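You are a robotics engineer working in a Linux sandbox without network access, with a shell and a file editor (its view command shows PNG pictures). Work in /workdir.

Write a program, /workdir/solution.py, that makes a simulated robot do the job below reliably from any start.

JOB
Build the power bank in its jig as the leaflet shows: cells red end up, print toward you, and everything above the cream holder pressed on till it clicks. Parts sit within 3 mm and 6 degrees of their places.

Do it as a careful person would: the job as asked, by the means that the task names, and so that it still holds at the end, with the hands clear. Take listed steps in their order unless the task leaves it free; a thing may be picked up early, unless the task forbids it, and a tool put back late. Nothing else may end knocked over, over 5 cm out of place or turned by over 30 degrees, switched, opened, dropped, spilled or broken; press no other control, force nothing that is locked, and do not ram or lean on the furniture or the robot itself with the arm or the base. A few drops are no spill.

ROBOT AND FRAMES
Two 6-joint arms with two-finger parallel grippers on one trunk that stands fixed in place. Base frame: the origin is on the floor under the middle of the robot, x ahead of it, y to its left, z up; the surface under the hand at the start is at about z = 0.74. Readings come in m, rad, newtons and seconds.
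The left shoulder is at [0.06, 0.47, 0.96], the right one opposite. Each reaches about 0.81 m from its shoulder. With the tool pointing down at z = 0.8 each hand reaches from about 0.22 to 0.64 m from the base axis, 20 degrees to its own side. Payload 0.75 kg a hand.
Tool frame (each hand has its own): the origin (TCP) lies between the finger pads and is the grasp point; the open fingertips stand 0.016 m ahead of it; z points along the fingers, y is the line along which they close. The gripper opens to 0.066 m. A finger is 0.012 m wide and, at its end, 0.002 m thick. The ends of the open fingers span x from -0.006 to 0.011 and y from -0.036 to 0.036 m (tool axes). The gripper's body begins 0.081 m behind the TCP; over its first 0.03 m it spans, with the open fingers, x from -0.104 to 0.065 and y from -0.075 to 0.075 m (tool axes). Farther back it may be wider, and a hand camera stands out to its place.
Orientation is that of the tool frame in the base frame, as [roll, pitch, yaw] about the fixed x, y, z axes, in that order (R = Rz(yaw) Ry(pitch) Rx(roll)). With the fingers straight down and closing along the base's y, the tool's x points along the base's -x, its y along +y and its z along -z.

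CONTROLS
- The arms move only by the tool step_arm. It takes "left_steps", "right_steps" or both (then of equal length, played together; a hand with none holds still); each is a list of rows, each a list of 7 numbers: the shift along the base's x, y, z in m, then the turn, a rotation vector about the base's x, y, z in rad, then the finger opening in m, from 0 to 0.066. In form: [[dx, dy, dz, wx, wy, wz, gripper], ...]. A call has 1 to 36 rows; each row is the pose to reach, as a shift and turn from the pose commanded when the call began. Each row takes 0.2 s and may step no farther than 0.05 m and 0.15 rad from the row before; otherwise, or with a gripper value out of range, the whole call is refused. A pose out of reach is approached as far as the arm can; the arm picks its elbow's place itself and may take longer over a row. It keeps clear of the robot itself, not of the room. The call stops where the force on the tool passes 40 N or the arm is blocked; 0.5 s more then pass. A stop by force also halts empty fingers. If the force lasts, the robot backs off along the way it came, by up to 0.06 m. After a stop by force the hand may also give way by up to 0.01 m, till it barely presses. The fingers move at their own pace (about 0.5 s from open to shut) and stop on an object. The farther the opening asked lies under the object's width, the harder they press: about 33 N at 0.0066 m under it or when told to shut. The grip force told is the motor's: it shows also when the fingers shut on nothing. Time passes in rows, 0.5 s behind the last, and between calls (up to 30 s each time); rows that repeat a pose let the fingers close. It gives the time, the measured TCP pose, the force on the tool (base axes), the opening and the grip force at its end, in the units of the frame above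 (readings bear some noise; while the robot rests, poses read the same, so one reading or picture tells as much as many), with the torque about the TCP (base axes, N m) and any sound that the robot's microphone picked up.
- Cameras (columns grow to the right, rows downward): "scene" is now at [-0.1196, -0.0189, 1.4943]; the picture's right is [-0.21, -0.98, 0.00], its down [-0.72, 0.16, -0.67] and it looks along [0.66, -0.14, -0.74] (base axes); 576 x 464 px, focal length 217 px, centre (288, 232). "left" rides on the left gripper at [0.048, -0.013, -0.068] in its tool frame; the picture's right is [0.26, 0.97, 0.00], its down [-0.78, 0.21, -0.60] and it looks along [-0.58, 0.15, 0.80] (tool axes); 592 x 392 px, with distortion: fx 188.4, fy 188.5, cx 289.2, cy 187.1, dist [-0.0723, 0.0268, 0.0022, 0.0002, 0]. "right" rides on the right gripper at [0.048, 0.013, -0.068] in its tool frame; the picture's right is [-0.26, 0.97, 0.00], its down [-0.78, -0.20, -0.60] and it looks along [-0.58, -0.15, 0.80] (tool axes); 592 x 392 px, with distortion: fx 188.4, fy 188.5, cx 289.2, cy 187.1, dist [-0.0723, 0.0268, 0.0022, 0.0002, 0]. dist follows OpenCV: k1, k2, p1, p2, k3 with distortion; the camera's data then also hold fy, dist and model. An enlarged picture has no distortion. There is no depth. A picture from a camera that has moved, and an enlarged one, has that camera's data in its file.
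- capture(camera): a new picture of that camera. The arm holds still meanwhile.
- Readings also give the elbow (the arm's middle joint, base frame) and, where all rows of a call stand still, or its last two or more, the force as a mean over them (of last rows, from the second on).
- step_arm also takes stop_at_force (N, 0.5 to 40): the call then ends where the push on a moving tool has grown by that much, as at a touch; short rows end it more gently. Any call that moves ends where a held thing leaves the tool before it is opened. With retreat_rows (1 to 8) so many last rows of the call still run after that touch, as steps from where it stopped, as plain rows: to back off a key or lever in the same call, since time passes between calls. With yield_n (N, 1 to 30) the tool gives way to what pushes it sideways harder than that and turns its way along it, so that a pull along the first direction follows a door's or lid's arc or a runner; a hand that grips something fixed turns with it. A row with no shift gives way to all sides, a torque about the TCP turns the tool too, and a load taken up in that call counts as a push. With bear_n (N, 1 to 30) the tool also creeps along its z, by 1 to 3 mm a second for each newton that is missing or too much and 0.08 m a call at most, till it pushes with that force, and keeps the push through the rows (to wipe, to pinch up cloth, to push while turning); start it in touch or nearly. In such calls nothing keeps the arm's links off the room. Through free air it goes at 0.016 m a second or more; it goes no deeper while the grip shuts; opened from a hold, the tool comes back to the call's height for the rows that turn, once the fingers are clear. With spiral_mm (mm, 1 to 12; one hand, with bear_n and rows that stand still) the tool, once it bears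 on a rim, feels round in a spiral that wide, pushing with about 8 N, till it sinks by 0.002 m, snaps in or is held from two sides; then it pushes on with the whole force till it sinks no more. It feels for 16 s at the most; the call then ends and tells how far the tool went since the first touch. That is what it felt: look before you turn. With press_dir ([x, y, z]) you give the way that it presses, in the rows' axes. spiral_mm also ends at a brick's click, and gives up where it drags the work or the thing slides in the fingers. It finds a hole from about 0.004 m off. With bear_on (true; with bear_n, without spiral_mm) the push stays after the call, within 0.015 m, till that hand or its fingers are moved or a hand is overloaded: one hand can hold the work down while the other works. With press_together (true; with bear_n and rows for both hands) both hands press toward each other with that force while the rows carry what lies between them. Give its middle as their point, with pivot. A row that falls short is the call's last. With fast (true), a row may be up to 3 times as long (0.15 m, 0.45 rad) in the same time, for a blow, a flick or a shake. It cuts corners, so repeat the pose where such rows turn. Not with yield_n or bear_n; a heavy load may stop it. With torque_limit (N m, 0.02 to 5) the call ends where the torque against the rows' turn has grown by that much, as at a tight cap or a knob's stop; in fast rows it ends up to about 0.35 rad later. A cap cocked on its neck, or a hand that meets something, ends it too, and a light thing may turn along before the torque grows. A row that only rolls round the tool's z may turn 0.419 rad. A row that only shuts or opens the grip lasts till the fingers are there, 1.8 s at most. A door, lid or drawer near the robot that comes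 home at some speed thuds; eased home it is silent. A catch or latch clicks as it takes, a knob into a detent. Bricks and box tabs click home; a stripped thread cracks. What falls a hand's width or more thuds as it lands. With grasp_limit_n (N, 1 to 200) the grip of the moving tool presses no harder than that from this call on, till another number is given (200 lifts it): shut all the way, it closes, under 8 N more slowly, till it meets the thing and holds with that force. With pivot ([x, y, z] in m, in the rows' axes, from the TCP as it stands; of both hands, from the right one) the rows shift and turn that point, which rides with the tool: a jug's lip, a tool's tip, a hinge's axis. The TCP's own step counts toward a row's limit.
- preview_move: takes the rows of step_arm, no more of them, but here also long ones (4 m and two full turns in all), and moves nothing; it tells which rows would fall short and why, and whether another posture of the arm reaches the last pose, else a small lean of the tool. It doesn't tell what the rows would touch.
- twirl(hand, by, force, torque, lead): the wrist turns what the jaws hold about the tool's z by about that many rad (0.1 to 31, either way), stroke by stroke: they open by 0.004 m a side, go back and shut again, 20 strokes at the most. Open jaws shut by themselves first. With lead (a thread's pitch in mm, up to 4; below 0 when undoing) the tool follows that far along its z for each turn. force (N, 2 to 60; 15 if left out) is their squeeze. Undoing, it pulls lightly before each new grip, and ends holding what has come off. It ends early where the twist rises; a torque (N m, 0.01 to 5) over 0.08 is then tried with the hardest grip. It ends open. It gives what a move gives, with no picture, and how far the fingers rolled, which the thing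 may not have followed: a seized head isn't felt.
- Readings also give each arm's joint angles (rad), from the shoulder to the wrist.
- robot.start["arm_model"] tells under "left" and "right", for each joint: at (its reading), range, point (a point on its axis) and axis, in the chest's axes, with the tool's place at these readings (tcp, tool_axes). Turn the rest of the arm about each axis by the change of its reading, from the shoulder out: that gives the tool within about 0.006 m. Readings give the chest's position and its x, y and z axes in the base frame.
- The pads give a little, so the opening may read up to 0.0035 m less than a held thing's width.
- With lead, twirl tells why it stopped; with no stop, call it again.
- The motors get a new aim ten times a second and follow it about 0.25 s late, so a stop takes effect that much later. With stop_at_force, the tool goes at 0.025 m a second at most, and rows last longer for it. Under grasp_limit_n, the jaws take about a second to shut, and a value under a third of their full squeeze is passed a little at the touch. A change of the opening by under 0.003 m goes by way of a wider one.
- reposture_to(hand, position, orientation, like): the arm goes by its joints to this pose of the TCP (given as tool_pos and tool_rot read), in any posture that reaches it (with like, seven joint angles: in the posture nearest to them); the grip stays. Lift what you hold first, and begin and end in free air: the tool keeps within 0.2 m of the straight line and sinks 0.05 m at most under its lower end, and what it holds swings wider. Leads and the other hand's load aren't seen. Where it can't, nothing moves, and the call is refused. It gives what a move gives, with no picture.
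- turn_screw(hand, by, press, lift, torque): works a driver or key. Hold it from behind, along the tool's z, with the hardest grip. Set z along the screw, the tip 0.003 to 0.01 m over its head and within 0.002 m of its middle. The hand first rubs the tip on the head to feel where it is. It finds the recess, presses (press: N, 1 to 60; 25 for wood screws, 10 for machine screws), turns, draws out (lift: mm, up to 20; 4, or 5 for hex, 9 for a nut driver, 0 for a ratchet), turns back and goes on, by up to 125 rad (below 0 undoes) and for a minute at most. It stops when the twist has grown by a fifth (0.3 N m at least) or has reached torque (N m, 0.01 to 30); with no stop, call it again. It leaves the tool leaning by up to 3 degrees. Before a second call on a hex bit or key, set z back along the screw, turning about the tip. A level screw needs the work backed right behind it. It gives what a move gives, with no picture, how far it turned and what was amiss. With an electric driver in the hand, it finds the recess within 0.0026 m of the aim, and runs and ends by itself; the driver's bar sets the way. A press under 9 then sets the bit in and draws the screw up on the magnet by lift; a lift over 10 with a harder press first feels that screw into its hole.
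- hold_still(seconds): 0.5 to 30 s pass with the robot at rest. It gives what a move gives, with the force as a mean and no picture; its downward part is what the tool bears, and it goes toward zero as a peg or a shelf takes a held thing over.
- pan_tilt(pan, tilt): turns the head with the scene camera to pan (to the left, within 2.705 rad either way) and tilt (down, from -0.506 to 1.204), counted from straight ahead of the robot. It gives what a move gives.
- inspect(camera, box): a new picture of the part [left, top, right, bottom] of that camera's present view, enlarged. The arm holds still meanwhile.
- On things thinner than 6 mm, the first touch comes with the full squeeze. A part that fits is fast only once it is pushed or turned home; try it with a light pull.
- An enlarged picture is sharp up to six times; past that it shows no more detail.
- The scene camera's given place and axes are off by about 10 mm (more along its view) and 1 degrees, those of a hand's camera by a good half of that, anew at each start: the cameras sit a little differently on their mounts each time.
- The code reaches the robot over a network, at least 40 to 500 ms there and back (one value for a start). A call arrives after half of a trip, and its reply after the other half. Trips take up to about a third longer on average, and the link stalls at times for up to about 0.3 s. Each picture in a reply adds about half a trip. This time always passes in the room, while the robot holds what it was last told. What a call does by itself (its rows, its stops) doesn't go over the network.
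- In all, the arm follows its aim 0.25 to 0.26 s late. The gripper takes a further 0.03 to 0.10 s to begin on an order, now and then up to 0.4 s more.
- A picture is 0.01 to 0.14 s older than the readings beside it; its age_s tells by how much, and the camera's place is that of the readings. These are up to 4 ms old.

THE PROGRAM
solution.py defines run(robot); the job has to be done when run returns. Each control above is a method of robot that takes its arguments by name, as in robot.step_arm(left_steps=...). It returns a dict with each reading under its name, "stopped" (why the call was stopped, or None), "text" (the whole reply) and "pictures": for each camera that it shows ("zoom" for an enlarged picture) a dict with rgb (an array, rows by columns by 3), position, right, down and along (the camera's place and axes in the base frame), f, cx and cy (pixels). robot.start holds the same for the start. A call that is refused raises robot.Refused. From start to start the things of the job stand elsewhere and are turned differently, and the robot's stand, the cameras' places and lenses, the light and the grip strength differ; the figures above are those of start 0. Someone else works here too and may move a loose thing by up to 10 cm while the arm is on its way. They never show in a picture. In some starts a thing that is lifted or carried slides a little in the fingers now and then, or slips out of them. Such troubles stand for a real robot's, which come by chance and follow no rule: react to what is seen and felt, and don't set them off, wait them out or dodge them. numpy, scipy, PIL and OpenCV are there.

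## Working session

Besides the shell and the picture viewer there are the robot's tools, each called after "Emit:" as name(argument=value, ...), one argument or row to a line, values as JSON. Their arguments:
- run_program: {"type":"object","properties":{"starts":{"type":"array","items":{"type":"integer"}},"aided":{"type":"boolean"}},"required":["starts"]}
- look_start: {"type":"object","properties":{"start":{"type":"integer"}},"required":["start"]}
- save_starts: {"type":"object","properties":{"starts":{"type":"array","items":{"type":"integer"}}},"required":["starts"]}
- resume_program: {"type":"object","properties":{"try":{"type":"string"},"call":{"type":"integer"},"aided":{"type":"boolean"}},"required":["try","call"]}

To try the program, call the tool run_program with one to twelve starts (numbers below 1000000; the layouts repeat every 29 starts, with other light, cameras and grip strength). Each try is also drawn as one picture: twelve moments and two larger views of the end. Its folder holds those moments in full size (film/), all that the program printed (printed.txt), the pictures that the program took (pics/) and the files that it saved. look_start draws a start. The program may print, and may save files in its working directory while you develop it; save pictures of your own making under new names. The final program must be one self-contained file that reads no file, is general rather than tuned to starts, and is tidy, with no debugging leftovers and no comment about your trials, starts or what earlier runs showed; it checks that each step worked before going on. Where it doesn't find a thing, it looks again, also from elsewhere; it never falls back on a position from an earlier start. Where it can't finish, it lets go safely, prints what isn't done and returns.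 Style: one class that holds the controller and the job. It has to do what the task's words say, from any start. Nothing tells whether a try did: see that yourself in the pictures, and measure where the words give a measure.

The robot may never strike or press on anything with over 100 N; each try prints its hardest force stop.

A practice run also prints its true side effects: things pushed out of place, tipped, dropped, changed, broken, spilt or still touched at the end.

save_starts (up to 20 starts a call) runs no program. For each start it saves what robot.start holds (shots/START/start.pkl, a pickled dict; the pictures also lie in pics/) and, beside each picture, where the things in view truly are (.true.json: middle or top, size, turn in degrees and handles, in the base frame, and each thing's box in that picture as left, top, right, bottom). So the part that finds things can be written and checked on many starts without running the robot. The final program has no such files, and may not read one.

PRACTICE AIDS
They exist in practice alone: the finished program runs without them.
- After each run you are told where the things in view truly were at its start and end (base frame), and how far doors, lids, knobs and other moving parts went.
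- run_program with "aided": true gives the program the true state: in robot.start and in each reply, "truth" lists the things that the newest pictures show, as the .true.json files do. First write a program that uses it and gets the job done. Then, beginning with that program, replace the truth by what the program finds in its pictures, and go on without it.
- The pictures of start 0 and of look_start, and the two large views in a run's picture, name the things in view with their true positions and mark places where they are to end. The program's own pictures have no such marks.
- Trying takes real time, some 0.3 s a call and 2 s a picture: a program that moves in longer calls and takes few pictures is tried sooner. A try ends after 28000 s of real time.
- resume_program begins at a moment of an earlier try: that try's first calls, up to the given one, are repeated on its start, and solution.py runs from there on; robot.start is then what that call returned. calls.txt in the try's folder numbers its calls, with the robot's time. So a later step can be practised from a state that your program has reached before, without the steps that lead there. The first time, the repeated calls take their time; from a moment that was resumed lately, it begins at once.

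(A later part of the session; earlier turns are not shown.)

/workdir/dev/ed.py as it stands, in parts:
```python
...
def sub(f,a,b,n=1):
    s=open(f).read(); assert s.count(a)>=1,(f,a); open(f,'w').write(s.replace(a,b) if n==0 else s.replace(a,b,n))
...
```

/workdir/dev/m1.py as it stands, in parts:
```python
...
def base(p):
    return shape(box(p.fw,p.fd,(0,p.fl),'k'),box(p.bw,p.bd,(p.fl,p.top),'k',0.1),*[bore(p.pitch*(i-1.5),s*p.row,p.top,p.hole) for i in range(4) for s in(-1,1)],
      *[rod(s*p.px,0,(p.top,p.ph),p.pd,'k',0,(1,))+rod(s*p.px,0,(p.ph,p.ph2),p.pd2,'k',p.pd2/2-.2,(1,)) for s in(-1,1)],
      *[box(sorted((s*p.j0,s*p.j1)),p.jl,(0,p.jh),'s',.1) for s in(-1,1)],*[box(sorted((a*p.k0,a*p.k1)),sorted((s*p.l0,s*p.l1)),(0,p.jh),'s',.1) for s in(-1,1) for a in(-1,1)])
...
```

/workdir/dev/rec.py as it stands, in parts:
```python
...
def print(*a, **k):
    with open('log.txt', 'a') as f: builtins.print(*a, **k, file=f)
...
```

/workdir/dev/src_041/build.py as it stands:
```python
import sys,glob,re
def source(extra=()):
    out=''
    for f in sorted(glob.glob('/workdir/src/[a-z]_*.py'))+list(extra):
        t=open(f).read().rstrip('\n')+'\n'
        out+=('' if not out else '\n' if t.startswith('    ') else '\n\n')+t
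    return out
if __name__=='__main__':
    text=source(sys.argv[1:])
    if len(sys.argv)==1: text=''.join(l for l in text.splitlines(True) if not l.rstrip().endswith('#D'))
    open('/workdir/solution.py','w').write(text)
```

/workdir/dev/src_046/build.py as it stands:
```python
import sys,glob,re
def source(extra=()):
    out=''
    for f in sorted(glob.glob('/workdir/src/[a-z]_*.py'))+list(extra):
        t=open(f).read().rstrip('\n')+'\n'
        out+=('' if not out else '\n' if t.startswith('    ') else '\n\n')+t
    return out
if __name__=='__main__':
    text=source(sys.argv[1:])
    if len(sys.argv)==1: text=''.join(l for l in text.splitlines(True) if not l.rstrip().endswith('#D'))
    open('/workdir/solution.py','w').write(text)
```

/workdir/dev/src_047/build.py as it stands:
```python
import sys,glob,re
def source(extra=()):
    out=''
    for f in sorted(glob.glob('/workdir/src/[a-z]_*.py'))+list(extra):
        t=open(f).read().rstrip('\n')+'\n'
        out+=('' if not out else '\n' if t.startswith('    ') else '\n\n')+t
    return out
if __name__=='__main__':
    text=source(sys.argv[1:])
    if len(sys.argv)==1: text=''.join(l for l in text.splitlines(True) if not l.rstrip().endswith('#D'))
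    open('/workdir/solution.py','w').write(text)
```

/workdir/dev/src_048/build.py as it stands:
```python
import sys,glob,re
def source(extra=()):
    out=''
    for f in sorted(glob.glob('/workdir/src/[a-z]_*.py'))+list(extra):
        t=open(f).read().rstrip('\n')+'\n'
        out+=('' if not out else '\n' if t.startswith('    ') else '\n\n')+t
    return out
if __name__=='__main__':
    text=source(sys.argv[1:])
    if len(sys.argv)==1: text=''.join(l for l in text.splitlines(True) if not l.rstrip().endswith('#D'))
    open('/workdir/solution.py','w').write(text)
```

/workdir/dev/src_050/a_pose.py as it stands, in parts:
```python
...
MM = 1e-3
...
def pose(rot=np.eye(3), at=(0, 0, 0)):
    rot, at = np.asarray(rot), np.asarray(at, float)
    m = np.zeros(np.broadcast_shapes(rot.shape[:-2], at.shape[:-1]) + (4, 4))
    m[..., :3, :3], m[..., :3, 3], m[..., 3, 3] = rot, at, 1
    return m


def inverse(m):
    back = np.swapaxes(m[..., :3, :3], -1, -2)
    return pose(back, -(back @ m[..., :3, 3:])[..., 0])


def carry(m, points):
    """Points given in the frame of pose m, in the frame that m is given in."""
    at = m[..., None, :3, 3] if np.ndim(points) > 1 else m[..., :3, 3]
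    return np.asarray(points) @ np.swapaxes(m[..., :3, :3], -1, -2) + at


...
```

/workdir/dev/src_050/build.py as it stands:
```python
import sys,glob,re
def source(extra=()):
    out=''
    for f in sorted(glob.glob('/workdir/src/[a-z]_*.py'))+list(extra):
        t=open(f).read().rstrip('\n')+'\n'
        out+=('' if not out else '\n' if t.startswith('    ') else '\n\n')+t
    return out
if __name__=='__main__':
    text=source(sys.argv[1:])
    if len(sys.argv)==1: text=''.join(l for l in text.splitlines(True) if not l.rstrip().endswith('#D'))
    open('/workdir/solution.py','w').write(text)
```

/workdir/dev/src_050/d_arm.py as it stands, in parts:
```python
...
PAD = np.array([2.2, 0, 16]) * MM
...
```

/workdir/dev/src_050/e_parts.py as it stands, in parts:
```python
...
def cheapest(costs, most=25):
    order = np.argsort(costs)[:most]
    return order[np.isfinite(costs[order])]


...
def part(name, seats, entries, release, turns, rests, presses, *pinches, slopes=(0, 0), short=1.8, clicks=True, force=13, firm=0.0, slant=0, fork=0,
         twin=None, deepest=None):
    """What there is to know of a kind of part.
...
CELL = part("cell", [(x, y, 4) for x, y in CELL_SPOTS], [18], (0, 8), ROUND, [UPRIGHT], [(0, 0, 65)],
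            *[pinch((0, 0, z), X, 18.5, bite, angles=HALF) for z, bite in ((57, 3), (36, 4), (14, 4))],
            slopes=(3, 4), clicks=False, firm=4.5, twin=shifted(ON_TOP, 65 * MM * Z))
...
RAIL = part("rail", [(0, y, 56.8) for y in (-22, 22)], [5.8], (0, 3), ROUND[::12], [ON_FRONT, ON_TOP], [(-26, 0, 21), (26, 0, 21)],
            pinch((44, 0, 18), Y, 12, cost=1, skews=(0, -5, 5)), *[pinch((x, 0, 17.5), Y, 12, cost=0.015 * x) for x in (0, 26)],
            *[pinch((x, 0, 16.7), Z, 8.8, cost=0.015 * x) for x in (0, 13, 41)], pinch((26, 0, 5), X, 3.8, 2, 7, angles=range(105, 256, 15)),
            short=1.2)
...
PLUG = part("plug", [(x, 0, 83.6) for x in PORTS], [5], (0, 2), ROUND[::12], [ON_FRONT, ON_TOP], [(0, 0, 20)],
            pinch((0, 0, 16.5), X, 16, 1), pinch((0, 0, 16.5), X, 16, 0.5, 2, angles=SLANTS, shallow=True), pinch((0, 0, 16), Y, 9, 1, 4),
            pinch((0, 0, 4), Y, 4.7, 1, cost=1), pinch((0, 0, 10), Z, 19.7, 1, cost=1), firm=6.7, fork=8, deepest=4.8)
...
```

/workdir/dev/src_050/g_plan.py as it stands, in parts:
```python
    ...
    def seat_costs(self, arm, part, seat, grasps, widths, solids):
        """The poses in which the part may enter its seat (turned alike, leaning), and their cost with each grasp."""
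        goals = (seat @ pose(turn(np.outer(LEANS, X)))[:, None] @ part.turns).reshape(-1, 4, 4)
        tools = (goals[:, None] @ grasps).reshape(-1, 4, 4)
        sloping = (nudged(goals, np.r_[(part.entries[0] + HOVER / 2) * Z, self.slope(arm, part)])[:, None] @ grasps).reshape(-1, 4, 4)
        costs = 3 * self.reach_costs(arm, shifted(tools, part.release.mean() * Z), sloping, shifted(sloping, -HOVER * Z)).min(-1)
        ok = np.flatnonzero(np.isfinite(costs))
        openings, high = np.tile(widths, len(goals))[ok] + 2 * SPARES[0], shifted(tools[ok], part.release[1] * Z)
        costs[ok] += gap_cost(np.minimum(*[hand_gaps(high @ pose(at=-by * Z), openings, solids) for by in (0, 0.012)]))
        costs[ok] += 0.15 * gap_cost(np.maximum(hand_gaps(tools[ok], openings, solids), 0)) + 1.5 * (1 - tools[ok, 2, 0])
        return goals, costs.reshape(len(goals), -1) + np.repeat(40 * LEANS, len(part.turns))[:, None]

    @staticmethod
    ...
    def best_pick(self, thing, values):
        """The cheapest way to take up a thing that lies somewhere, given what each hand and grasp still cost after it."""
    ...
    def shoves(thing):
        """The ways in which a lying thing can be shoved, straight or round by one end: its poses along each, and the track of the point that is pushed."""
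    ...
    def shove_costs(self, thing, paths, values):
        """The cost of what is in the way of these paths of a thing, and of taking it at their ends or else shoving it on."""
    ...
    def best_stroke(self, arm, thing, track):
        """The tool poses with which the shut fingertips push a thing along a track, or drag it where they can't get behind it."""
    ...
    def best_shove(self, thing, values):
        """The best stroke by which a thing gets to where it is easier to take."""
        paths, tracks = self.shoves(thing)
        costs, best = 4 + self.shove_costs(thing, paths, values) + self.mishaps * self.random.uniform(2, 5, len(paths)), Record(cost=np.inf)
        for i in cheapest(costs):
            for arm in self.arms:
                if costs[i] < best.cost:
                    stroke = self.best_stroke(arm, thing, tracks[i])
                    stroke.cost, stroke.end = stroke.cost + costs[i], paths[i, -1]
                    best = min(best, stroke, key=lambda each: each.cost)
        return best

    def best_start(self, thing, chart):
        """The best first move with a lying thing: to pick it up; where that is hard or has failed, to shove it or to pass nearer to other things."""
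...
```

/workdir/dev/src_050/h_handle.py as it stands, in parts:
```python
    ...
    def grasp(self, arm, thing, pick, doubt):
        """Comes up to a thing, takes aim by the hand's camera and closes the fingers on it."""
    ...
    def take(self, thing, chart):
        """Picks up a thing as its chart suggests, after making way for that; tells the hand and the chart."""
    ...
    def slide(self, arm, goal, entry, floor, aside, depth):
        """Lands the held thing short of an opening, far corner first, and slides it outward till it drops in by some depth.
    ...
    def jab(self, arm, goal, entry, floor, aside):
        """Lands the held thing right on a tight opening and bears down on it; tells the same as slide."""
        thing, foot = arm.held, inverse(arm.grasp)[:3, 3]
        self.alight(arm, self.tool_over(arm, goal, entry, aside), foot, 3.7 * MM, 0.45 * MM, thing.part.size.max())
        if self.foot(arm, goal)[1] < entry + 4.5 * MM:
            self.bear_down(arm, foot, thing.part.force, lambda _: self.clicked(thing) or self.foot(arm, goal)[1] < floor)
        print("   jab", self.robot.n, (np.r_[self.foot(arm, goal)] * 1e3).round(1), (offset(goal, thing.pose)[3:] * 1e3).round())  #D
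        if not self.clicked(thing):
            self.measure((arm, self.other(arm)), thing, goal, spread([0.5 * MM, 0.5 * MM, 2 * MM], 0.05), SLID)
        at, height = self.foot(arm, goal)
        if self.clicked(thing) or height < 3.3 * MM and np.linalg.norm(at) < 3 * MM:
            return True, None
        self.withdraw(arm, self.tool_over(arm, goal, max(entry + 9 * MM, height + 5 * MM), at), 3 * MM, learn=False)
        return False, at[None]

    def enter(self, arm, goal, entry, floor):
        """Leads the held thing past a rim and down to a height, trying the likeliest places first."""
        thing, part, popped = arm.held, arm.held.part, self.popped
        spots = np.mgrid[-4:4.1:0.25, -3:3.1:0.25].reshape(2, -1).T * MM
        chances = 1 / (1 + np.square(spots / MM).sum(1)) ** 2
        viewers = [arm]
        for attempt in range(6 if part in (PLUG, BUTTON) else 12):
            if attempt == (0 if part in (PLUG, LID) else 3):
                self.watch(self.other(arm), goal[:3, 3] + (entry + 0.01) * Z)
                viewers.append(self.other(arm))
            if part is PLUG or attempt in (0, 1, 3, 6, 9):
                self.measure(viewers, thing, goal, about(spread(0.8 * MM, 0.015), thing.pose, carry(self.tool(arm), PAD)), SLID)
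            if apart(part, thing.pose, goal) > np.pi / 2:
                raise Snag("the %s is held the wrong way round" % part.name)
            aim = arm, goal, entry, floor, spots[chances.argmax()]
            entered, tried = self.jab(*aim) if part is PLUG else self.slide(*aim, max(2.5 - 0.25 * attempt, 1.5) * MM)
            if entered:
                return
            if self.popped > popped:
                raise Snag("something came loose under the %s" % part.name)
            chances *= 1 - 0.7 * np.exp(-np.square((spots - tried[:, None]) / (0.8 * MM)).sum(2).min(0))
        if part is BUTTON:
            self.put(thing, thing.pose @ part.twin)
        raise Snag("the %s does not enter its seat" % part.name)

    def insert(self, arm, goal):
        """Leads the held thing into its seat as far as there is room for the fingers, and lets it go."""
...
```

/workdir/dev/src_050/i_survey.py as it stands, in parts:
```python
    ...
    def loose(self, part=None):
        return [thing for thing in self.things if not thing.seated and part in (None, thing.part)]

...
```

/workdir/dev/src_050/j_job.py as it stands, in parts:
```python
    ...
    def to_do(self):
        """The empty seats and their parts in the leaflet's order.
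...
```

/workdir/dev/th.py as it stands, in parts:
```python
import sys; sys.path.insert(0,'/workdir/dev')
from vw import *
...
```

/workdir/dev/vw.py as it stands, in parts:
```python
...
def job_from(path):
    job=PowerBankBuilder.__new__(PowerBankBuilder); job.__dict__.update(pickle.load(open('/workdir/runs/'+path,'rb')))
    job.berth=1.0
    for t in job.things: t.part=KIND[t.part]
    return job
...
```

View /workdir/pics/a.png

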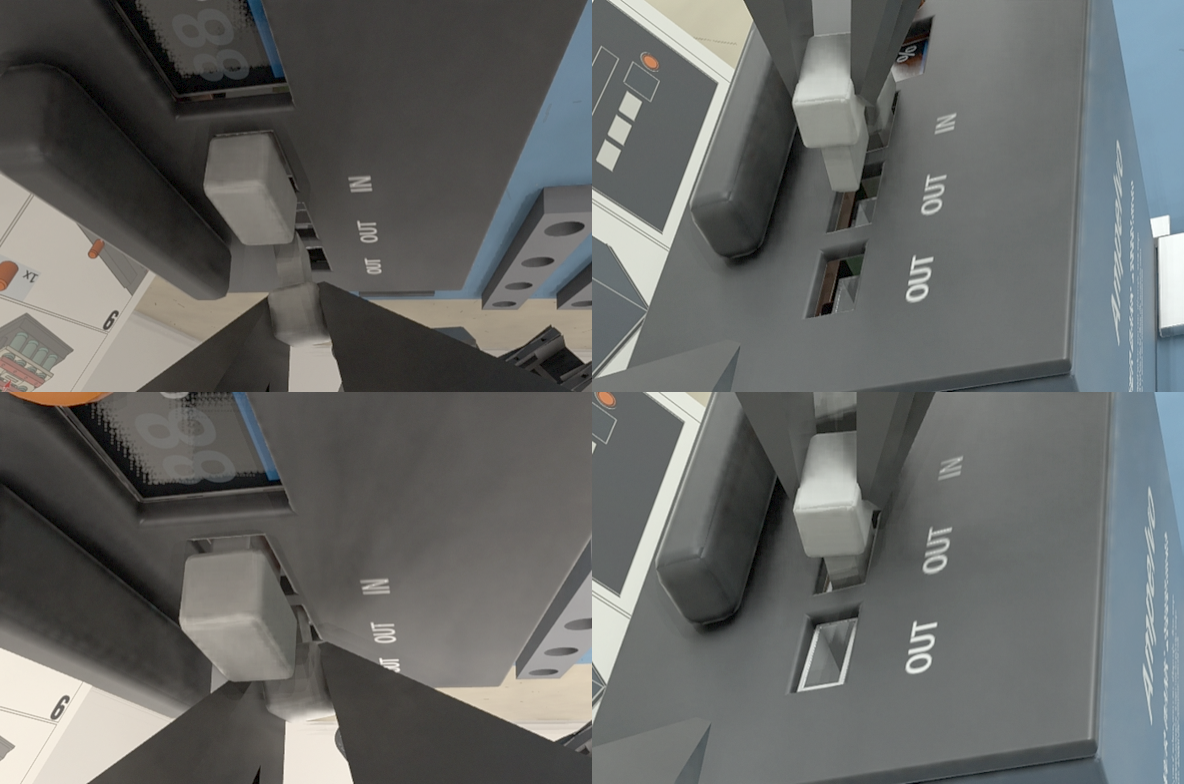

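```bash
cd /workdir/dev; cat > /tmp/e.py <<'EOF'
import sys; sys.path.insert(0,'/workdir/dev')
from ed import *
sub('g_plan.py','''        """The poses in which the part may enter its seat (turned alike, leaning), and their cost with each grasp."""''',
'''        """The poses in which the part may enter its seat (turned alike, leaning), and their cost with each grasp.

        A plug that is held by its broad sides can't give way between the fingers, and may wedge in its port."""''')
sub('g_plan.py',''' + 1.5 * (1 - tools[ok, 2, 0])
''',''' + 1.5 * (1 - tools[ok, 2, 0])
        costs[ok] += 25 * (part is PLUG) * (np.abs(tools[ok, 1, 1]) > 0.7)
''')
sub('h_handle.py','''        """Lands the held thing right on a tight opening and bears down on it; tells the same as slide."""
        thing, foot = arm.held, inverse(arm.grasp)[:3, 3]
''','''        """Lands the held thing right on a tight opening and bears down on it; tells the same as slide.

        Where something comes loose under it, it may be wedged there, and is not drawn out again."""
        thing, foot, popped = arm.held, inverse(arm.grasp)[:3, 3], self.popped
''')
sub('h_handle.py','height < 3.3 * MM and np.linalg.norm(at) < 3 * MM','height < (entry + 1.5 * MM if self.popped > popped else 3.3 * MM) and np.linalg.norm(at) < 3 * MM')
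EOF
./py /tmp/e.py; cat > /tmp/t.py <<'EOF'
import sys,glob,time; sys.path.insert(0,'/workdir/dev')
from vw import *
class R: n=0
fs=sorted(glob.glob('/workdir/runs/050_start492/state_*.pkl'))
for n in (558,581):
    f=[f for f in fs if int(f[-8:-4])<=n][-1]
    job=job_from(f[len('/workdir/runs/'):]); job.robot=R(); job.fumbles=[]
    t=job.loose(RAIL)[0]; print(n,carry(t.pose,RAIL.middle)*1e3,t.pose[:3,0],t.pose[:3,2],[ (e.part.name,(e.pose[:2,3]*1e3).round()) for e in job.loose()], job.arms[1].base[:3,3])
    chart=job.chart(t,RAIL.seats[1]); print('pick',job.best_pick(t,chart.values).cost)
    paths,tracks=job.shoves(t); c=4+job.shove_costs(t,paths,chart.values)
    for i in cheapest(c,14):
        s=job.best_stroke(job.arms[1],t,tracks[i]); e=paths[i,-1]
        print('  %.1f + %.1f'%(c[i],s.cost),'mid',(carry(e,RAIL.middle)[:2]*1e3).round(),'axis',e[:2,0],'maxy %.0f'%(carry(e,RAIL.points)[:,1].max()*1e3),'track',(tracks[i][[0,-1],:2]*1e3).round().ravel(),getattr(s,'sink',None))
EOF
./py /tmp/t.py
```

```text
558 [-265.41   76.31    6.04] [ 0.96 -0.3   0.01] [-0.3  -0.96 -0.02] [('lid', array([ 421., -157.])), ('button', array([  31., -213.])), ('plug', array([194., -56.])), ('plug', array([ 315., -143.])), ('display', array([ 294., -104.])), ('plug', array([ 162., -124.])), ('rail', array([-262.,   87.])), ('board', array([   7., -129.])), ('shell', array([236.,  57.]))] [-0.54 -0.57  0.21]
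pick 39.934211058971506
  23.0 + 6.5 mid [-280.   61.] axis [ 0.31 -0.95] maxy 108 track [-225.   64. -268.   21.] 0.002
  23.4 + 2.3 mid [-276.   68.] axis [ 0.05 -1.  ] maxy 118 track [-306.   89. -278.  110.] 0.0
  24.6 + 9.2 mid [-261.   63.] axis [0.6 0.8] maxy 102 track [-225.   64. -236.   97.] 0.002
  26.5 + 2.4 mid [-265.   61.] axis [0.92 0.39] maxy 81 track [-306.   89. -303.   44.] 0.0
  28.4 + 2.5 mid [-262.   55.] axis [0.79 0.61] maxy 85 track [-306.   89. -295.   30.] 0.0
  66.1 + 2.4 mid [-345.   76.] axis [ 0.96 -0.3 ] maxy 94 track [-265.   76. -345.   76.] 0.0
  66.6 + 2.5 mid [-309.   51.] axis [ 0.96 -0.3 ] maxy 69 track [-265.   76. -309.   51.] 0.0
  67.6 + 2.3 mid [-266.   66.] axis [0.99 0.14] maxy 80 track [-306.   89. -308.   61.] 0.0
  67.9 + 2.4 mid [-315.   76.] axis [ 0.96 -0.3 ] maxy 94 track [-265.   76. -315.   76.] 0.0
  68.2 + 6.7 mid [-275.   64.] axis [ 0.54 -0.84] maxy 105 track [-225.   64. -252.   28.] 0.002
  69.7 + 2.8 mid [-290.   33.] axis [ 0.96 -0.3 ] maxy 51 track [-265.   76. -290.   33.] 0.0
  70.5 + 2.4 mid [-290.   76.] axis [ 0.96 -0.3 ] maxy 94 track [-265.   76. -290.   76.] 0.0
  71.2 + 5.5 mid [-255.   85.] axis [ 0.05 -1.  ] maxy 135 track [-225.   64. -252.   43.] 0.002
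  72.2 + 2.5 mid [-287.   89.] axis [ 0.96 -0.3 ] maxy 107 track [-265.   76. -287.   89.] 0.0
581 [-251.24   91.66    9.14] [ 0.78 -0.63  0.  ] [-0.62 -0.77 -0.16] [('lid', array([ 421., -157.])), ('button', array([  31., -213.])), ('plug', array([194., -56.])), ('plug', array([ 315., -143.])), ('display', array([ 294., -104.])), ('plug', array([ 162., -124.])), ('rail', array([-245.,  100.])), ('board', array([   7., -129.])), ('shell', array([236.,  57.]))] [-0.54 -0.57  0.21]
pick 36.91270609810712
  22.7 + 5.7 mid [-252.   78.] axis [0.86 0.52] maxy 103 track [-219.   65. -216.  100.] 0.0
  23.7 + 18.6 mid [-255.   71.] axis [0.96 0.28] maxy 88 track [-284.  118. -296.   59.] 0.009000000000000001
  25.1 + 5.7 mid [-265.   84.] axis [ 0.19 -0.98] maxy 132 track [-219.   65. -257.   42.] 0.002
  26.1 + 5.6 mid [-271.   83.] axis [-0.07 -1.  ] maxy 134 track [-219.   65. -274.   41.] 0.002
  32.6 + 9.1 mid [-321.   52.] axis [ 0.78 -0.63] maxy 82 track [-251.   92. -321.   52.] 0.004
  33.3 + 12.7 mid [-291.   22.] axis [ 0.78 -0.63] maxy 53 track [-251.   92. -291.   22.] 0.008
  67.1 + 8.9 mid [-295.   67.] axis [ 0.78 -0.63] maxy 97 track [-251.   92. -295.   67.] 0.002
  68.8 + 8.4 mid [-331.   92.] axis [ 0.78 -0.63] maxy 122 track [-251.   92. -331.   92.] 0.006
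  70.9 + 15.4 mid [-256.   77.] axis [1.   0.02] maxy 88 track [-284.  118. -298.   76.] 0.009000000000000001
  70.9 + 6.9 mid [-301.   92.] axis [ 0.78 -0.63] maxy 122 track [-251.   92. -301.   92.] 0.004
  73.2 + 10.2 mid [-276.   48.] axis [ 0.78 -0.63] maxy 79 track [-251.   92. -276.   48.] 0.004
  73.7 + 6.9 mid [-276.   92.] axis [ 0.78 -0.63] maxy 122 track [-251.   92. -276.   92.] 0.004
  74.1 + 14.2 mid [-256.   83.] axis [ 0.97 -0.24] maxy 99 track [-284.  118. -296.   93.] 0.009000000000000001
  76.7 + 7.7 mid [-273.   79.] axis [ 0.78 -0.63] maxy 110 track [-251.   92. -273.   79.] 0.002
```

```bash
cd /workdir; awk '/^== /{n++} n>=6 && n<=11' runs/050_start489/log.txt | grep -v "stack \|vote\|  F \|chart\| far \| near \| at " | cut -c1-150 | head -130; cd runs/050_start492; python3 - <<'EOF'
import cv2,numpy as np,glob
ns=sorted(int(f[1:5]) for f in glob.glob('v0*.png'))
sel=[[n for n in ns if n<=k][-1] for k in (556,558,579,581)]
ims=[cv2.resize(cv2.imread('v%04d.png'%n),(592,392)) for n in sel]; print(sel)
cv2.imwrite('/workdir/pics/a.png',np.vstack([np.hstack(ims[:2]),np.hstack(ims[2:])]))
EOF
```

```text
== cell [39. 22.  4.] call 303 real 704 owed 0 try 0
   examined cell 1.37 [ 0.4 -1.2  1.   2.   1.9 82.2] tilt 0
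  start 4.4 left [ 2.049  2.049 56.224] 0.0185
   opening 17.4 for 18.5
   323 in hand 0.87/42 [-0.5  0.2  0.4] [-1. -7.  1.] sd [0.4 0.8 0.1] [17. 10. 43.]
  move left rest 4.3
   327 down  [2.2 0.9 0.7] [ 5. -8.  0.] 
  start 1.2 right [-0.549 -2.049 54.879] 0.0185
   opening 17.0 for 18.5
   340 in hand 0.84/70 [ 0.1 -1.   0.8] [30. -7.  1.] sd [0.2 0.3 0.7] [ 4.  3. 30.]
  move right seat 1.2
   lowest 0.0 [5.2 5.2 5.2 5.2 5.2 5.2 5.2 5.2 5.2]
   344   thing 0.79/72 [-2.6 -0.8 -0.4] [-11.  39.  -3.] sd [0.3 0.3 0.6] [ 4.  6. 15.]
   peck 349 [0. 0.] 0.7 [-1.4  0.2 22.9] [ 2.6  1.8 17. ] [-11. -11.   4.] [11.2, 7.1, -2.1]
   351   thing 0.77/81 [ 0.1 -1.1  0. ] [-19.  -1.  -1.] sd [0.3 0.3 0.6] [ 4.  6. 14.]
   peck 359 [ 0.  -0.2] 0.7 [-2.2 -0.4 23.9] [ 4.2  0.2 18. ] [-9. -9. -1.] [12.4, 6.9, -2.6]
   peck 364 [0.2 0. ] 0.8 [-1.5  0.5 23.2] [ 4.9  1.4 17.3] [-7. -9.  7.] [11.7, 7.2, -1.8]
   366   thing 0.76/69 [ 3.6 -2.7  0. ] [-51. -64.  24.] sd [0.3 0.3 0.9] [ 6. 10. 61.]
   367   thing 0.00/0 [0. 0. 0.] [0. 0. 0.] sd [0.3 0.3 0.9] [ 6. 10. 61.]
   peck 372 [ 0.2 -0.2] 1.6 [-0.4 -0.6 24.1] [ 3.5  0.1 17.1] [-11.  -9.  -1.] [10.9, 5.4, -3.3]
   peck 378 [0.2 0.2] 1.1 [-2.1  0.9 22.9] [ 2.9  1.9 17.1] [ -9. -12.   7.] [11.0, 6.0, -2.5]
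   peck 384 [0.2 0. ] 1.0 [-1.3  0.7 23.8] [ 4.2  1.7 16.7] [ -5. -12.   5.] [10.2, 5.6, -2.7]
   386   thing 0.72/68 [ 0.4 -1.4  0.6] [-21.  -0.   1.] sd [0.3 0.2 0.6] [ 4.  6. 15.]
   387   thing 0.00/0 [0. 0. 0.] [0. 0. 0.] sd [0.3 0.2 0.6] [ 4.  6. 15.]
   peck 390 [0.2 0. ] 0.9 [-0.9  0.2 23.3] [ 4.3  1.8 17.5] [ -8. -12.   6.] [11.5, 6.5, -3.6]
   peck 395 [ 0. -1.] 0.9 [-2.4 -1.1 22.2] [ 3.8 -0.8 18.1] [-12.  -9.   4.] [10.5, 5.7, -2.2]
   peck 400 [0.5 0. ] 1.0 [-1.5  0.7 23. ] [ 4.1  1.  17.7] [-10. -11.   4.] [10.8, 6.1, -2.3]
   402   thing 0.69/79 [ 1.4 -1.7  0.8] [-29. -22.   1.] sd [0.3 0.2 0.6] [ 4.  6. 15.]
   403   thing 0.00/0 [0. 0. 0.] [0. 0. 0.] sd [0.3 0.2 0.6] [ 4.  6. 15.]
   peck 405 [ 0.2 -1.2] 1.0 [-1.  -0.8 22.2] [ 3.6 -0.9 18.8] [ -2. -12.   2.] [8.6, 4.9, -3.0]
   peck 411 [ 0.2 -1.8] 1.6 [-1.3 -3.  23.8] [ 4.1 -4.2 19.2] [-9. -7. -4.] [9.1, 4.1, -3.5]
   peck 417 [ 0.2 -1.8] 0.9 [-1.6 -1.1 23.2] [ 3.   0.  18.7] [-13.  -9.   2.] [9.8, 4.6, -4.4]
Snag: the cell does not enter its seat.
   424 down  [-1.6  0.2  0.4] [-1.  7. -3.] 
== cell [39. 22.  4.] call 427 real 855 owed 0 try 1
   gone cell 0.23
     scene teal 0.15 [ -54. -326.   10.] 1.02 cell
   doubt cell 1.02 [ -57. -321.   -9.] cell 1.03
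   examined cell 1.01 [ -1.1  -0.5   1.3   4.6   3.5 -84.2] tilt 0
  start 1.6 right [-2.121  0.    54.879] 0.0185
   opening 17.0 for 18.5
   447 in hand 0.86/68 [-0.  -1.   0.9] [34. -3. -3.] sd [0.2 0.3 0.7] [ 4.  3. 31.]
  move right seat 1.2
   lowest 0.0 [5.3 5.3 5.3 5.3 5.3 5.3 5.3 5.3 5.3]
   451   thing 0.79/72 [-2.6 -0.9 -0.3] [-13.  39.  -2.] sd [0.3 0.3 0.6] [ 4.  5. 14.]
   peck 456 [0. 0.] 1.6 [-2.3 -1.1 22.3] [ 4.6  0.6 18.5] [-9. -6. -3.] [11.9, 6.5, -1.0]
   458   thing 0.77/69 [ 1.3 -1.5  0.2] [-23. -18.   4.] sd [0.3 0.2 0.6] [ 4.  5. 14.]
   peck 462 [0.  0.2] 0.9 [-2.   0.8 22. ] [ 3.2  2.5 17.7] [-10. -11.   1.] [12.1, 7.4, -2.1]
   peck 468 [0.  0.2] 0.5 [-1.8  0.5 22.7] [ 3.5  0.9 18. ] [-8. -9.  2.] [11.4, 6.7, -1.5]
   470   thing 0.72/69 [ 0.7 -1.4  0.3] [-19.  -2.   1.] sd [0.5 0.2 0.6] [ 4.  8. 14.]
   471   thing 0.00/0 [0. 0. 0.] [0. 0. 0.] sd [0.5 0.2 0.6] [ 4.  8. 14.]
   peck 474 [-0.2  0. ] 0.9 [-1.4  0.  24.4] [ 3.6  1.7 18.5] [-12.  -8.   2.] [12.0, 6.6, -1.8]
   peck 478 [ 0.5 -0.2] 1.0 [-0.7 -0.1 24.7] [ 4.4  0.1 18.4] [ -8. -10.   5.] [11.9, 6.8, -2.0]
   peck 484 [ 0.5 -0.8] 2.1 [-0.6 -2.2 23.5] [ 4.8 -0.1 18.4] [-11.  -7.   2.] [11.5, 6.7, -1.1]
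   486   thing 0.74/82 [ 4.2 -4.4 -1.8] [-81. -89.  20.] sd [0.3 0.2 0.9] [ 7.  9. 43.]
   487   thing 0.00/0 [0. 0. 0.] [0. 0. 0.] sd [0.3 0.2 0.9] [ 7.  9. 43.]
   peck 489 [ 0.5 -0.5] 0.2 [-1.2 -0.4 23.1] [ 3.2 -0.9 15.1] [-12. -11.   2.] [9.4, 3.4, -4.9]
   peck 493 [0.5 0. ] 0.6 [-1.6  0.3 22.8] [ 2.7  1.2 14.7] [-17. -14.   0.] [10.6, 5.7, -4.8]
   peck 499 [-0.2 -1.2] 1.5 [-2.3 -0.1 23.5] [ 2.6  0.5 15. ] [-11. -13.   3.] [9.4, 4.3, -4.7]
   501   thing 0.70/67 [-0.3 -0.4  0.1] [-10.   3.   1.] sd [0.3 0.2 0.6] [ 4.  5. 15.]
   502   thing 0.00/0 [0. 0. 0.] [0. 0. 0.] sd [0.3 0.2 0.6] [ 4.  5. 15.]
   peck 507 [-0.2 -1.2] 0.9 [-1.6 -1.7 22. ] [ 2.1 -1.  17.1] [ -9. -13.   3.] [9.1, 4.7, -5.0]
   peck 513 [-0.8  1.8] 2.0 [-1.2  2.3 24.6] [ 2.3  2.2 16.6] [-10. -10.   0.] [8.6, 5.3, -5.5]
   peck 519 [-0.2 -1. ] 0.4 [-2.  -0.7 23.6] [ 2.5 -2.5 17.2] [-12. -11.  -1.] [9.3, 4.8, -4.1]
Snag: the cell does not enter its seat.
   526 down  [ 0.2 -1.6 -2.4] [-4.  1. -0.] 
== cell [39. 22.  4.] call 529 real 1003 owed 0 try 2
   examined cell 1.51 [ 0.4 -1.4  2.   3.8  2.   2. ] tilt 1
  start 4.6 left [ 1.932 -0.518 32.536] 0.0185
   opening 16.9 for 18.5
   547 in hand 0.73/81 [ 2.7 -0.5 -1.9] [22. 76. -5.] sd [0.5 0.1 0.3] [ 3.  7. 33.]
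  move left rest 4.5
   551 down  [2.2 0.3 1.6] [ 4. -9. -1.] 
  start 1.7 right [-0.    -2.121 54.879] 0.0185
   opening 16.9 for 18.5
   563 in hand 0.89/71 [0.4 0.1 0.6] [4. 0. 1.] sd [0.2 0.2 0.7] [ 2.  4. 31.]
  move right seat 1.3
   lowest 0.0 [4.2 4.2 4.2 4.2 4.2 4.2 4.2 4.2 4.2]
   567   thing 0.82/69 [-2.3 -1.8  0. ] [-24.  35.   1.] sd [0.4 0.2 0.6] [ 4.  6. 14.]
   peck 570 [0. 0.] 1.0 [-1.9 -0.7 23. ] [ 2.9  1.2 16.6] [-10.  -9.   2.] [12.0, 6.1, -0.8]
   572   thing 0.75/67 [ 1.  -0.1  0.1] [ -7. -15.   1.] sd [0.3 0.3 0.6] [ 4.  5. 15.]
   peck 580 [ 0.2 -0.2] 0.7 [-1.7 -0.3 24.6] [ 4.1  1.1 17.5] [-11.  -7.   2.] [12.0, 6.4, -1.1]
   peck 588 [ 0.2 -0.5] 0.5 [-1.7 -0.8 23. ] [ 3.9 -0.1 17.5] [-12.  -9.  -2.] [11.7, 7.0, -0.5]
   590   thing 0.66/69 [ 1.4 -0.4  0.2] [ -8. -22.   1.] sd [0.3 0.3 0.6] [ 5.  6. 15.]
   591   thing 0.00/0 [0. 0. 0.] [0. 0. 0.] sd [0.3 0.3 0.6] [ 5.  6. 15.]
   peck 593 [-0.2  0.8] 0.3 [-2.2  0.8 22.4] [ 3.3  0.9 17.8] [-10.  -9.   1.] [11.8, 6.9, -1.5]
   peck 598 [ 0. -1.] 0.4 [-2.1 -1.  23. ] [ 3.6 -1.2 18.1] [-10. -10.   3.] [12.4, 6.1, -1.7]
   peck 601 [0.  0.5] 0.9 [-1.8 -0.1 22.5] [ 2.4  0.  18. ] [-13. -10.   3.] [12.6, 7.0, -1.9]
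   603   thing 0.77/85 [-0.2 -2.9  0.4] [-47.   0.   1.] sd [0.3 0.2 0.6] [ 4.  6. 14.]
   604   thing 0.63/7 [ 0.1 -0.   0.4] [-0.  0. -0.] sd [0.3 0.2 0.3] [ 4.  6. 14.]
   peck 606 [0.  1.2] 0.8 [-2.3  0.9 23.2] [ 3.7  2.8 17.7] [-8. -9.  4.] [11.8, 6.8, -2.2]
   peck 609 [0.  0.8] 0.5 [-1.7  1.  22.9] [ 3.1  1.  18.6] [-9. -7. -4.] [10.9, 7.0, -2.3]
   peck 615 [ 0.2 -1.5] 1.9 [-0.6 -0.5 25.3] [ 3.3  1.5 18.3] [-4. -7.  2.] [11.0, 5.7, -1.7]
   617   thing 0.68/76 [ 1.7 -2.2  0.6] [-39. -26.  -0.] sd [0.3 0.2 0.6] [ 5.  6. 15.]
   618   thing 0.00/0 [0. 0. 0.] [0. 0. 0.] sd [0.3 0.2 0.6] [ 5.  6. 15.]
   peck 623 [ 0.2 -1.5] 1.0 [-2.1 -1.  23.3] [ 4.3  0.5 18.5] [-10.  -9.   0.] [10.4, 5.0, -2.1]
   peck 629 [ 0.2 -1.8] 1.9 [-1.  -0.4 23.8] [ 4.8  2.4 18. ] [-11.  -6.  -0.] [10.7, 6.7, -2.8]
   peck 637 [ 0.2 -1.8] 0.3 [-1.7 -1.8 23.5] [ 5.   0.  18.2] [-10.  -7.   1.] [11.1, 5.9, -3.6]
Snag: the cell does not enter its seat.
   645 down  [-0.5  0.1 -0.6] [-0.  2. -0.] 
== cell [39. 22.  4.] call 649 real 1156 owed 0 try 3
   gone cell -0.22
     scene teal 0.51 [-191. -334.   10.] 1.56 cell
   examined cell 1.08 [5.1 5.7 1.3 3.  5.2 1.6] tilt 0
  start 1.6 right [-1.837 -1.061 54.879] 0.0185
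   opening 17.2 for 18.5
   668 in hand 0.84/72 [-0.4 -0.2  0.3] [20. -4. -6.] sd [0.2 0.3 0.7] [ 4.  4. 30.]
  move right seat 1.2
   lowest 0.0 [5. 5. 5. 5. 5. 5. 5. 5. 5.]
   672   thing 0.78/72 [-2.2 -1.  -0.3] [-16.  32.   1.] sd [0.5 0.2 0.6] [ 4.  8. 15.]
   peck 675 [0. 0.] 1.0 [-1.5 -0.6 24.3] [ 2.3  0.5 18.2] [-11.  -9.  -2.] [12.6, 6.9, -1.0]
   677   thing 0.85/71 [1.5 0.6 0.1] [  9. -19.   1.] sd [0.4 0.2 0.6] [ 4.  6. 15.]
   peck 681 [0.  0.2] 0.7 [-2.   0.8 23. ] [-0.7  1.4 10.4] [-22. -11.  -4.] [12.6, 8.0, -4.4]
   sunk [-0.7  1.6  0.2] [ 1. -0.  0.] [1.9, 2.2, 3.1]
   685   thing 0.87/70 [0.4 0.2 1.5] [13.  6. -0.] sd [0.5 0.3 0.9] [ 5.  8. 27.]
   seated 0.87 [ 0.4  0.2  1.6 13.3  5.6 -0. ]
== cell [-13. -22.   4.] call 685 real 1225 owed 0 try 0
   examined cell 1.47 [  0.3  -3.    2.1 -29.5  -4.5  49. ] tilt 0
  start 4.2 right [-1.299  2.25  55.5  ] 0.0185
   opening 17.2 for 18.5
   708 in hand 0.94/73 [ 0.1 -0.2  0.8] [19. 13. -2.] sd [0.3 0.2 0.6] [ 2.  3. 31.]
  move right seat 0.6
   lowest 0.0 [6.8 6.8 6.8 6.8 7.3 8.3 9.3 9.9 9.9]
REFUSED reposture_to it found no way there; nothing moved
REFUSED reposture_to it found no way there; nothing moved
REFUSED reposture_to it found no way there; nothing moved
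   714   thing 0.75/81 [-0.3  0.2  0.2] [2. 3. 1.] sd [0.3 0.2 0.5] [ 4.  4. 15.]
   peck 719 [0. 0.] 2.2 [-2.7  1.5 23.1] [-0.2  0.4  9.3] [-24. -18.  -3.] [10.1, 5.8, -6.6]
   sunk [ 0.3  0.9 -0.2] [1. 2. 2.] [0.9, 1.0, 2.6]
   723   thing 0.91/67 [-0.3  0.2  0.7] [-0.  7.  1.] sd [0.5 0.2 0.7] [ 4.  8. 28.]
[555, 558, 578, 581]
```

View /workdir/pics/a.png

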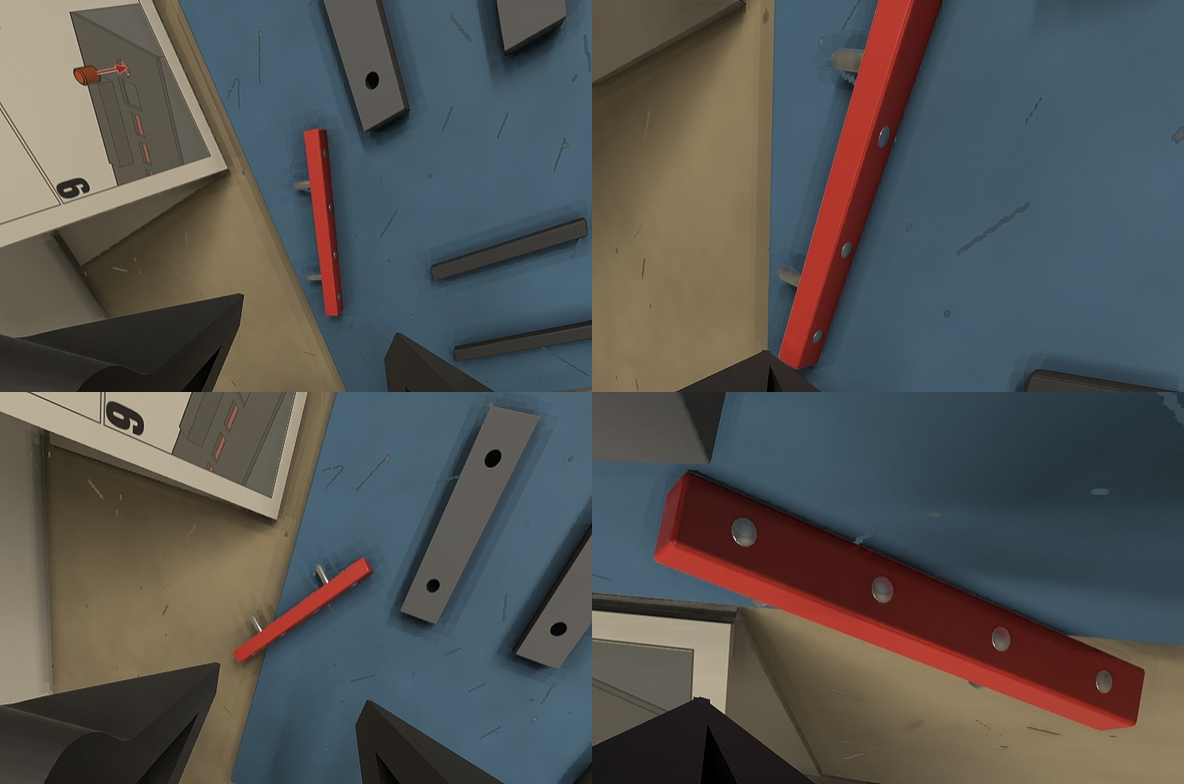

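```bash
cd /workdir/dev; cat > /tmp/e.py <<'EOF'
import sys; sys.path.insert(0,'/workdir/dev')
from ed import *
sub('g_plan.py','''        """The best stroke by which a thing gets to where it is easier to take."""
        paths, tracks = self.shoves(thing)
        costs, best = 4 + self.shove_costs(thing, paths, values) + self.mishaps * self.random.uniform(2, 5, len(paths)), Record(cost=np.inf)
''','''        """The best stroke by which a thing gets to where it is easier to take; a far thing may slide out of reach if pushed outward."""
        paths, tracks = self.shoves(thing)
        costs, best = 4 + self.shove_costs(thing, paths, values) + self.mishaps * self.random.uniform(2, 5, len(paths)), Record(cost=np.inf)
        far = np.maximum(np.min([np.linalg.norm(tracks[..., :2] - arm.base[:2, 3], axis=2) for arm in self.arms], 0), 0.64)
        costs += 0.7 * np.maximum(far[:, -1] - far[:, 0], 0) / MM
''')
sub('h_handle.py','chances = 1 / (1 + np.square(spots / MM).sum(1)) ** 2','chances = 1 / (1 + np.square(spots / MM).sum(1) / (1 + 3 * self.mishaps * (part is CELL))) ** 2')
EOF
./py /tmp/e.py; cat > /tmp/t.py <<'EOF'
import sys,glob,time,re; sys.path.insert(0,'/workdir/dev')
from vw import *
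class R: n=0
def state(run,n):
    f=[f for f in sorted(glob.glob('/workdir/runs/%s/state_*.pkl'%run)) if int(f[-8:-4])<=n][-1]
    job=job_from(f[len('/workdir/runs/'):]); job.robot=R(); job.fumbles=[]; return job
def show(s): print('   %.1f'%s.cost,s.arm.name,*(('pick',s.width,carry(s.grasp,PAD)*1e3) if hasattr(s,'grasp') else ('shove',carry(s.path[[0,-1]],PAD).ravel()*1e3,s.sink)))
if sys.argv[1]=='a':
  for n,k in ((496,0),(558,1),(581,1)):
    job=state('050_start492',n); t=min(job.loose(RAIL),key=lambda t:-t.pose[0,3]); show(job.best_start(t,job.chart(t,RAIL.seats[k])))
else:
  for run,n in (('050_start469',1204),('050_start468',1190)):
    job=state(run,n); seat=job.to_do()[0][1]
    for a in job.arms: a.held=None
    ts=[t for t in job.loose(PLUG)]; chart=job.chart(ts[0],seat); print(run,seat[:3,3],chart.values.min(1),[ (w,chart.values[0][PLUG.widths==w].min().round(1)) for w in set(PLUG.widths)])
    for t in ts: show(job.best_start(t,chart))
EOF
(./py /tmp/t.py a > /tmp/o1.txt 2>&1 &) ; timeout 100 ./py /tmp/t.py b; cat /tmp/o1.txt
```

```text
050_start469 [-0.02  0.    0.08] [21.46 25.97] [(np.float64(0.016), np.float64(21.5)), (np.float64(0.0047), np.float64(30.2)), (np.float64(0.0197), np.float64(32.1)), (np.float64(0.009000000000000001), np.float64(33.0))]
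   28.2 right pick 0.016 [ 0.07  0.63 16.14]
   33.2 right pick 0.009000000000000001 [ 0.5  -0.   15.13]
050_start468 [-0.04  0.    0.08] [21.71 26.22] [(np.float64(0.016), np.float64(21.7)), (np.float64(0.0047), np.float64(30.6)), (np.float64(0.0197), np.float64(32.6)), (np.float64(0.009000000000000001), np.float64(33.2))]
   29.4 right pick 0.016 [-0.  -0.  15.5]
```

```bash
cat /tmp/o1.txt | tail -20; cd /workdir/src; python3 build.py; python3 /tmp/chk.py; cd /workdir; python3 -c "import solution; print('ok')"; wc solution.py; ls runs; ps aux | grep python | head
```

```text
   22.4 left shove [-124.18   -5.65    6.56 -161.18   -5.65    6.56] 0.0
   28.9 left shove [-300.85  103.28    6.97 -301.42   47.19    6.97] 0.0
   35.0 left shove [-208.86   77.12   10.92 -255.14   45.42   10.92] 0.002
unused globals {'run'}
unused methods {'__init__'}
unknown self attrs set() never read set()
ok
  2490  18453 146119 solution.py
050_start467
050_start468
050_start469
050_start470
050_start476
050_start486
050_start487
050_start488
050_start489
050_start490
050_start491
050_start492
agent    10925  0.0  0.0   4320  2604 ?        S    10:35   0:00 grep python
```

```bash
cd /workdir; cat /tmp/o1.txt | tail -8; grep -c "#D" solution.py; grep -n "truth\|open(\|imwrite\|pickle\|LIMIT" solution.py | head; cp solution.py dev/solution_051.py; rm -rf dev/src_051; cp -r src dev/src_051; mkdir -p /tmp/keep; mv runs/050_* /tmp/keep/; python3 -c "import solution; print('ok')"; du -sh /workdir; df -h /tmp | tail -1
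```

```text
   22.4 left shove [-124.18   -5.65    6.56 -161.18   -5.65    6.56] 0.0
   28.9 left shove [-300.85  103.28    6.97 -301.42   47.19    6.97] 0.0
   35.0 left shove [-208.86   77.12   10.92 -255.14   45.42   10.92] 0.002
0
ok
142M	/workdir
/dev/vda        252G   19G   63G  24% /
```

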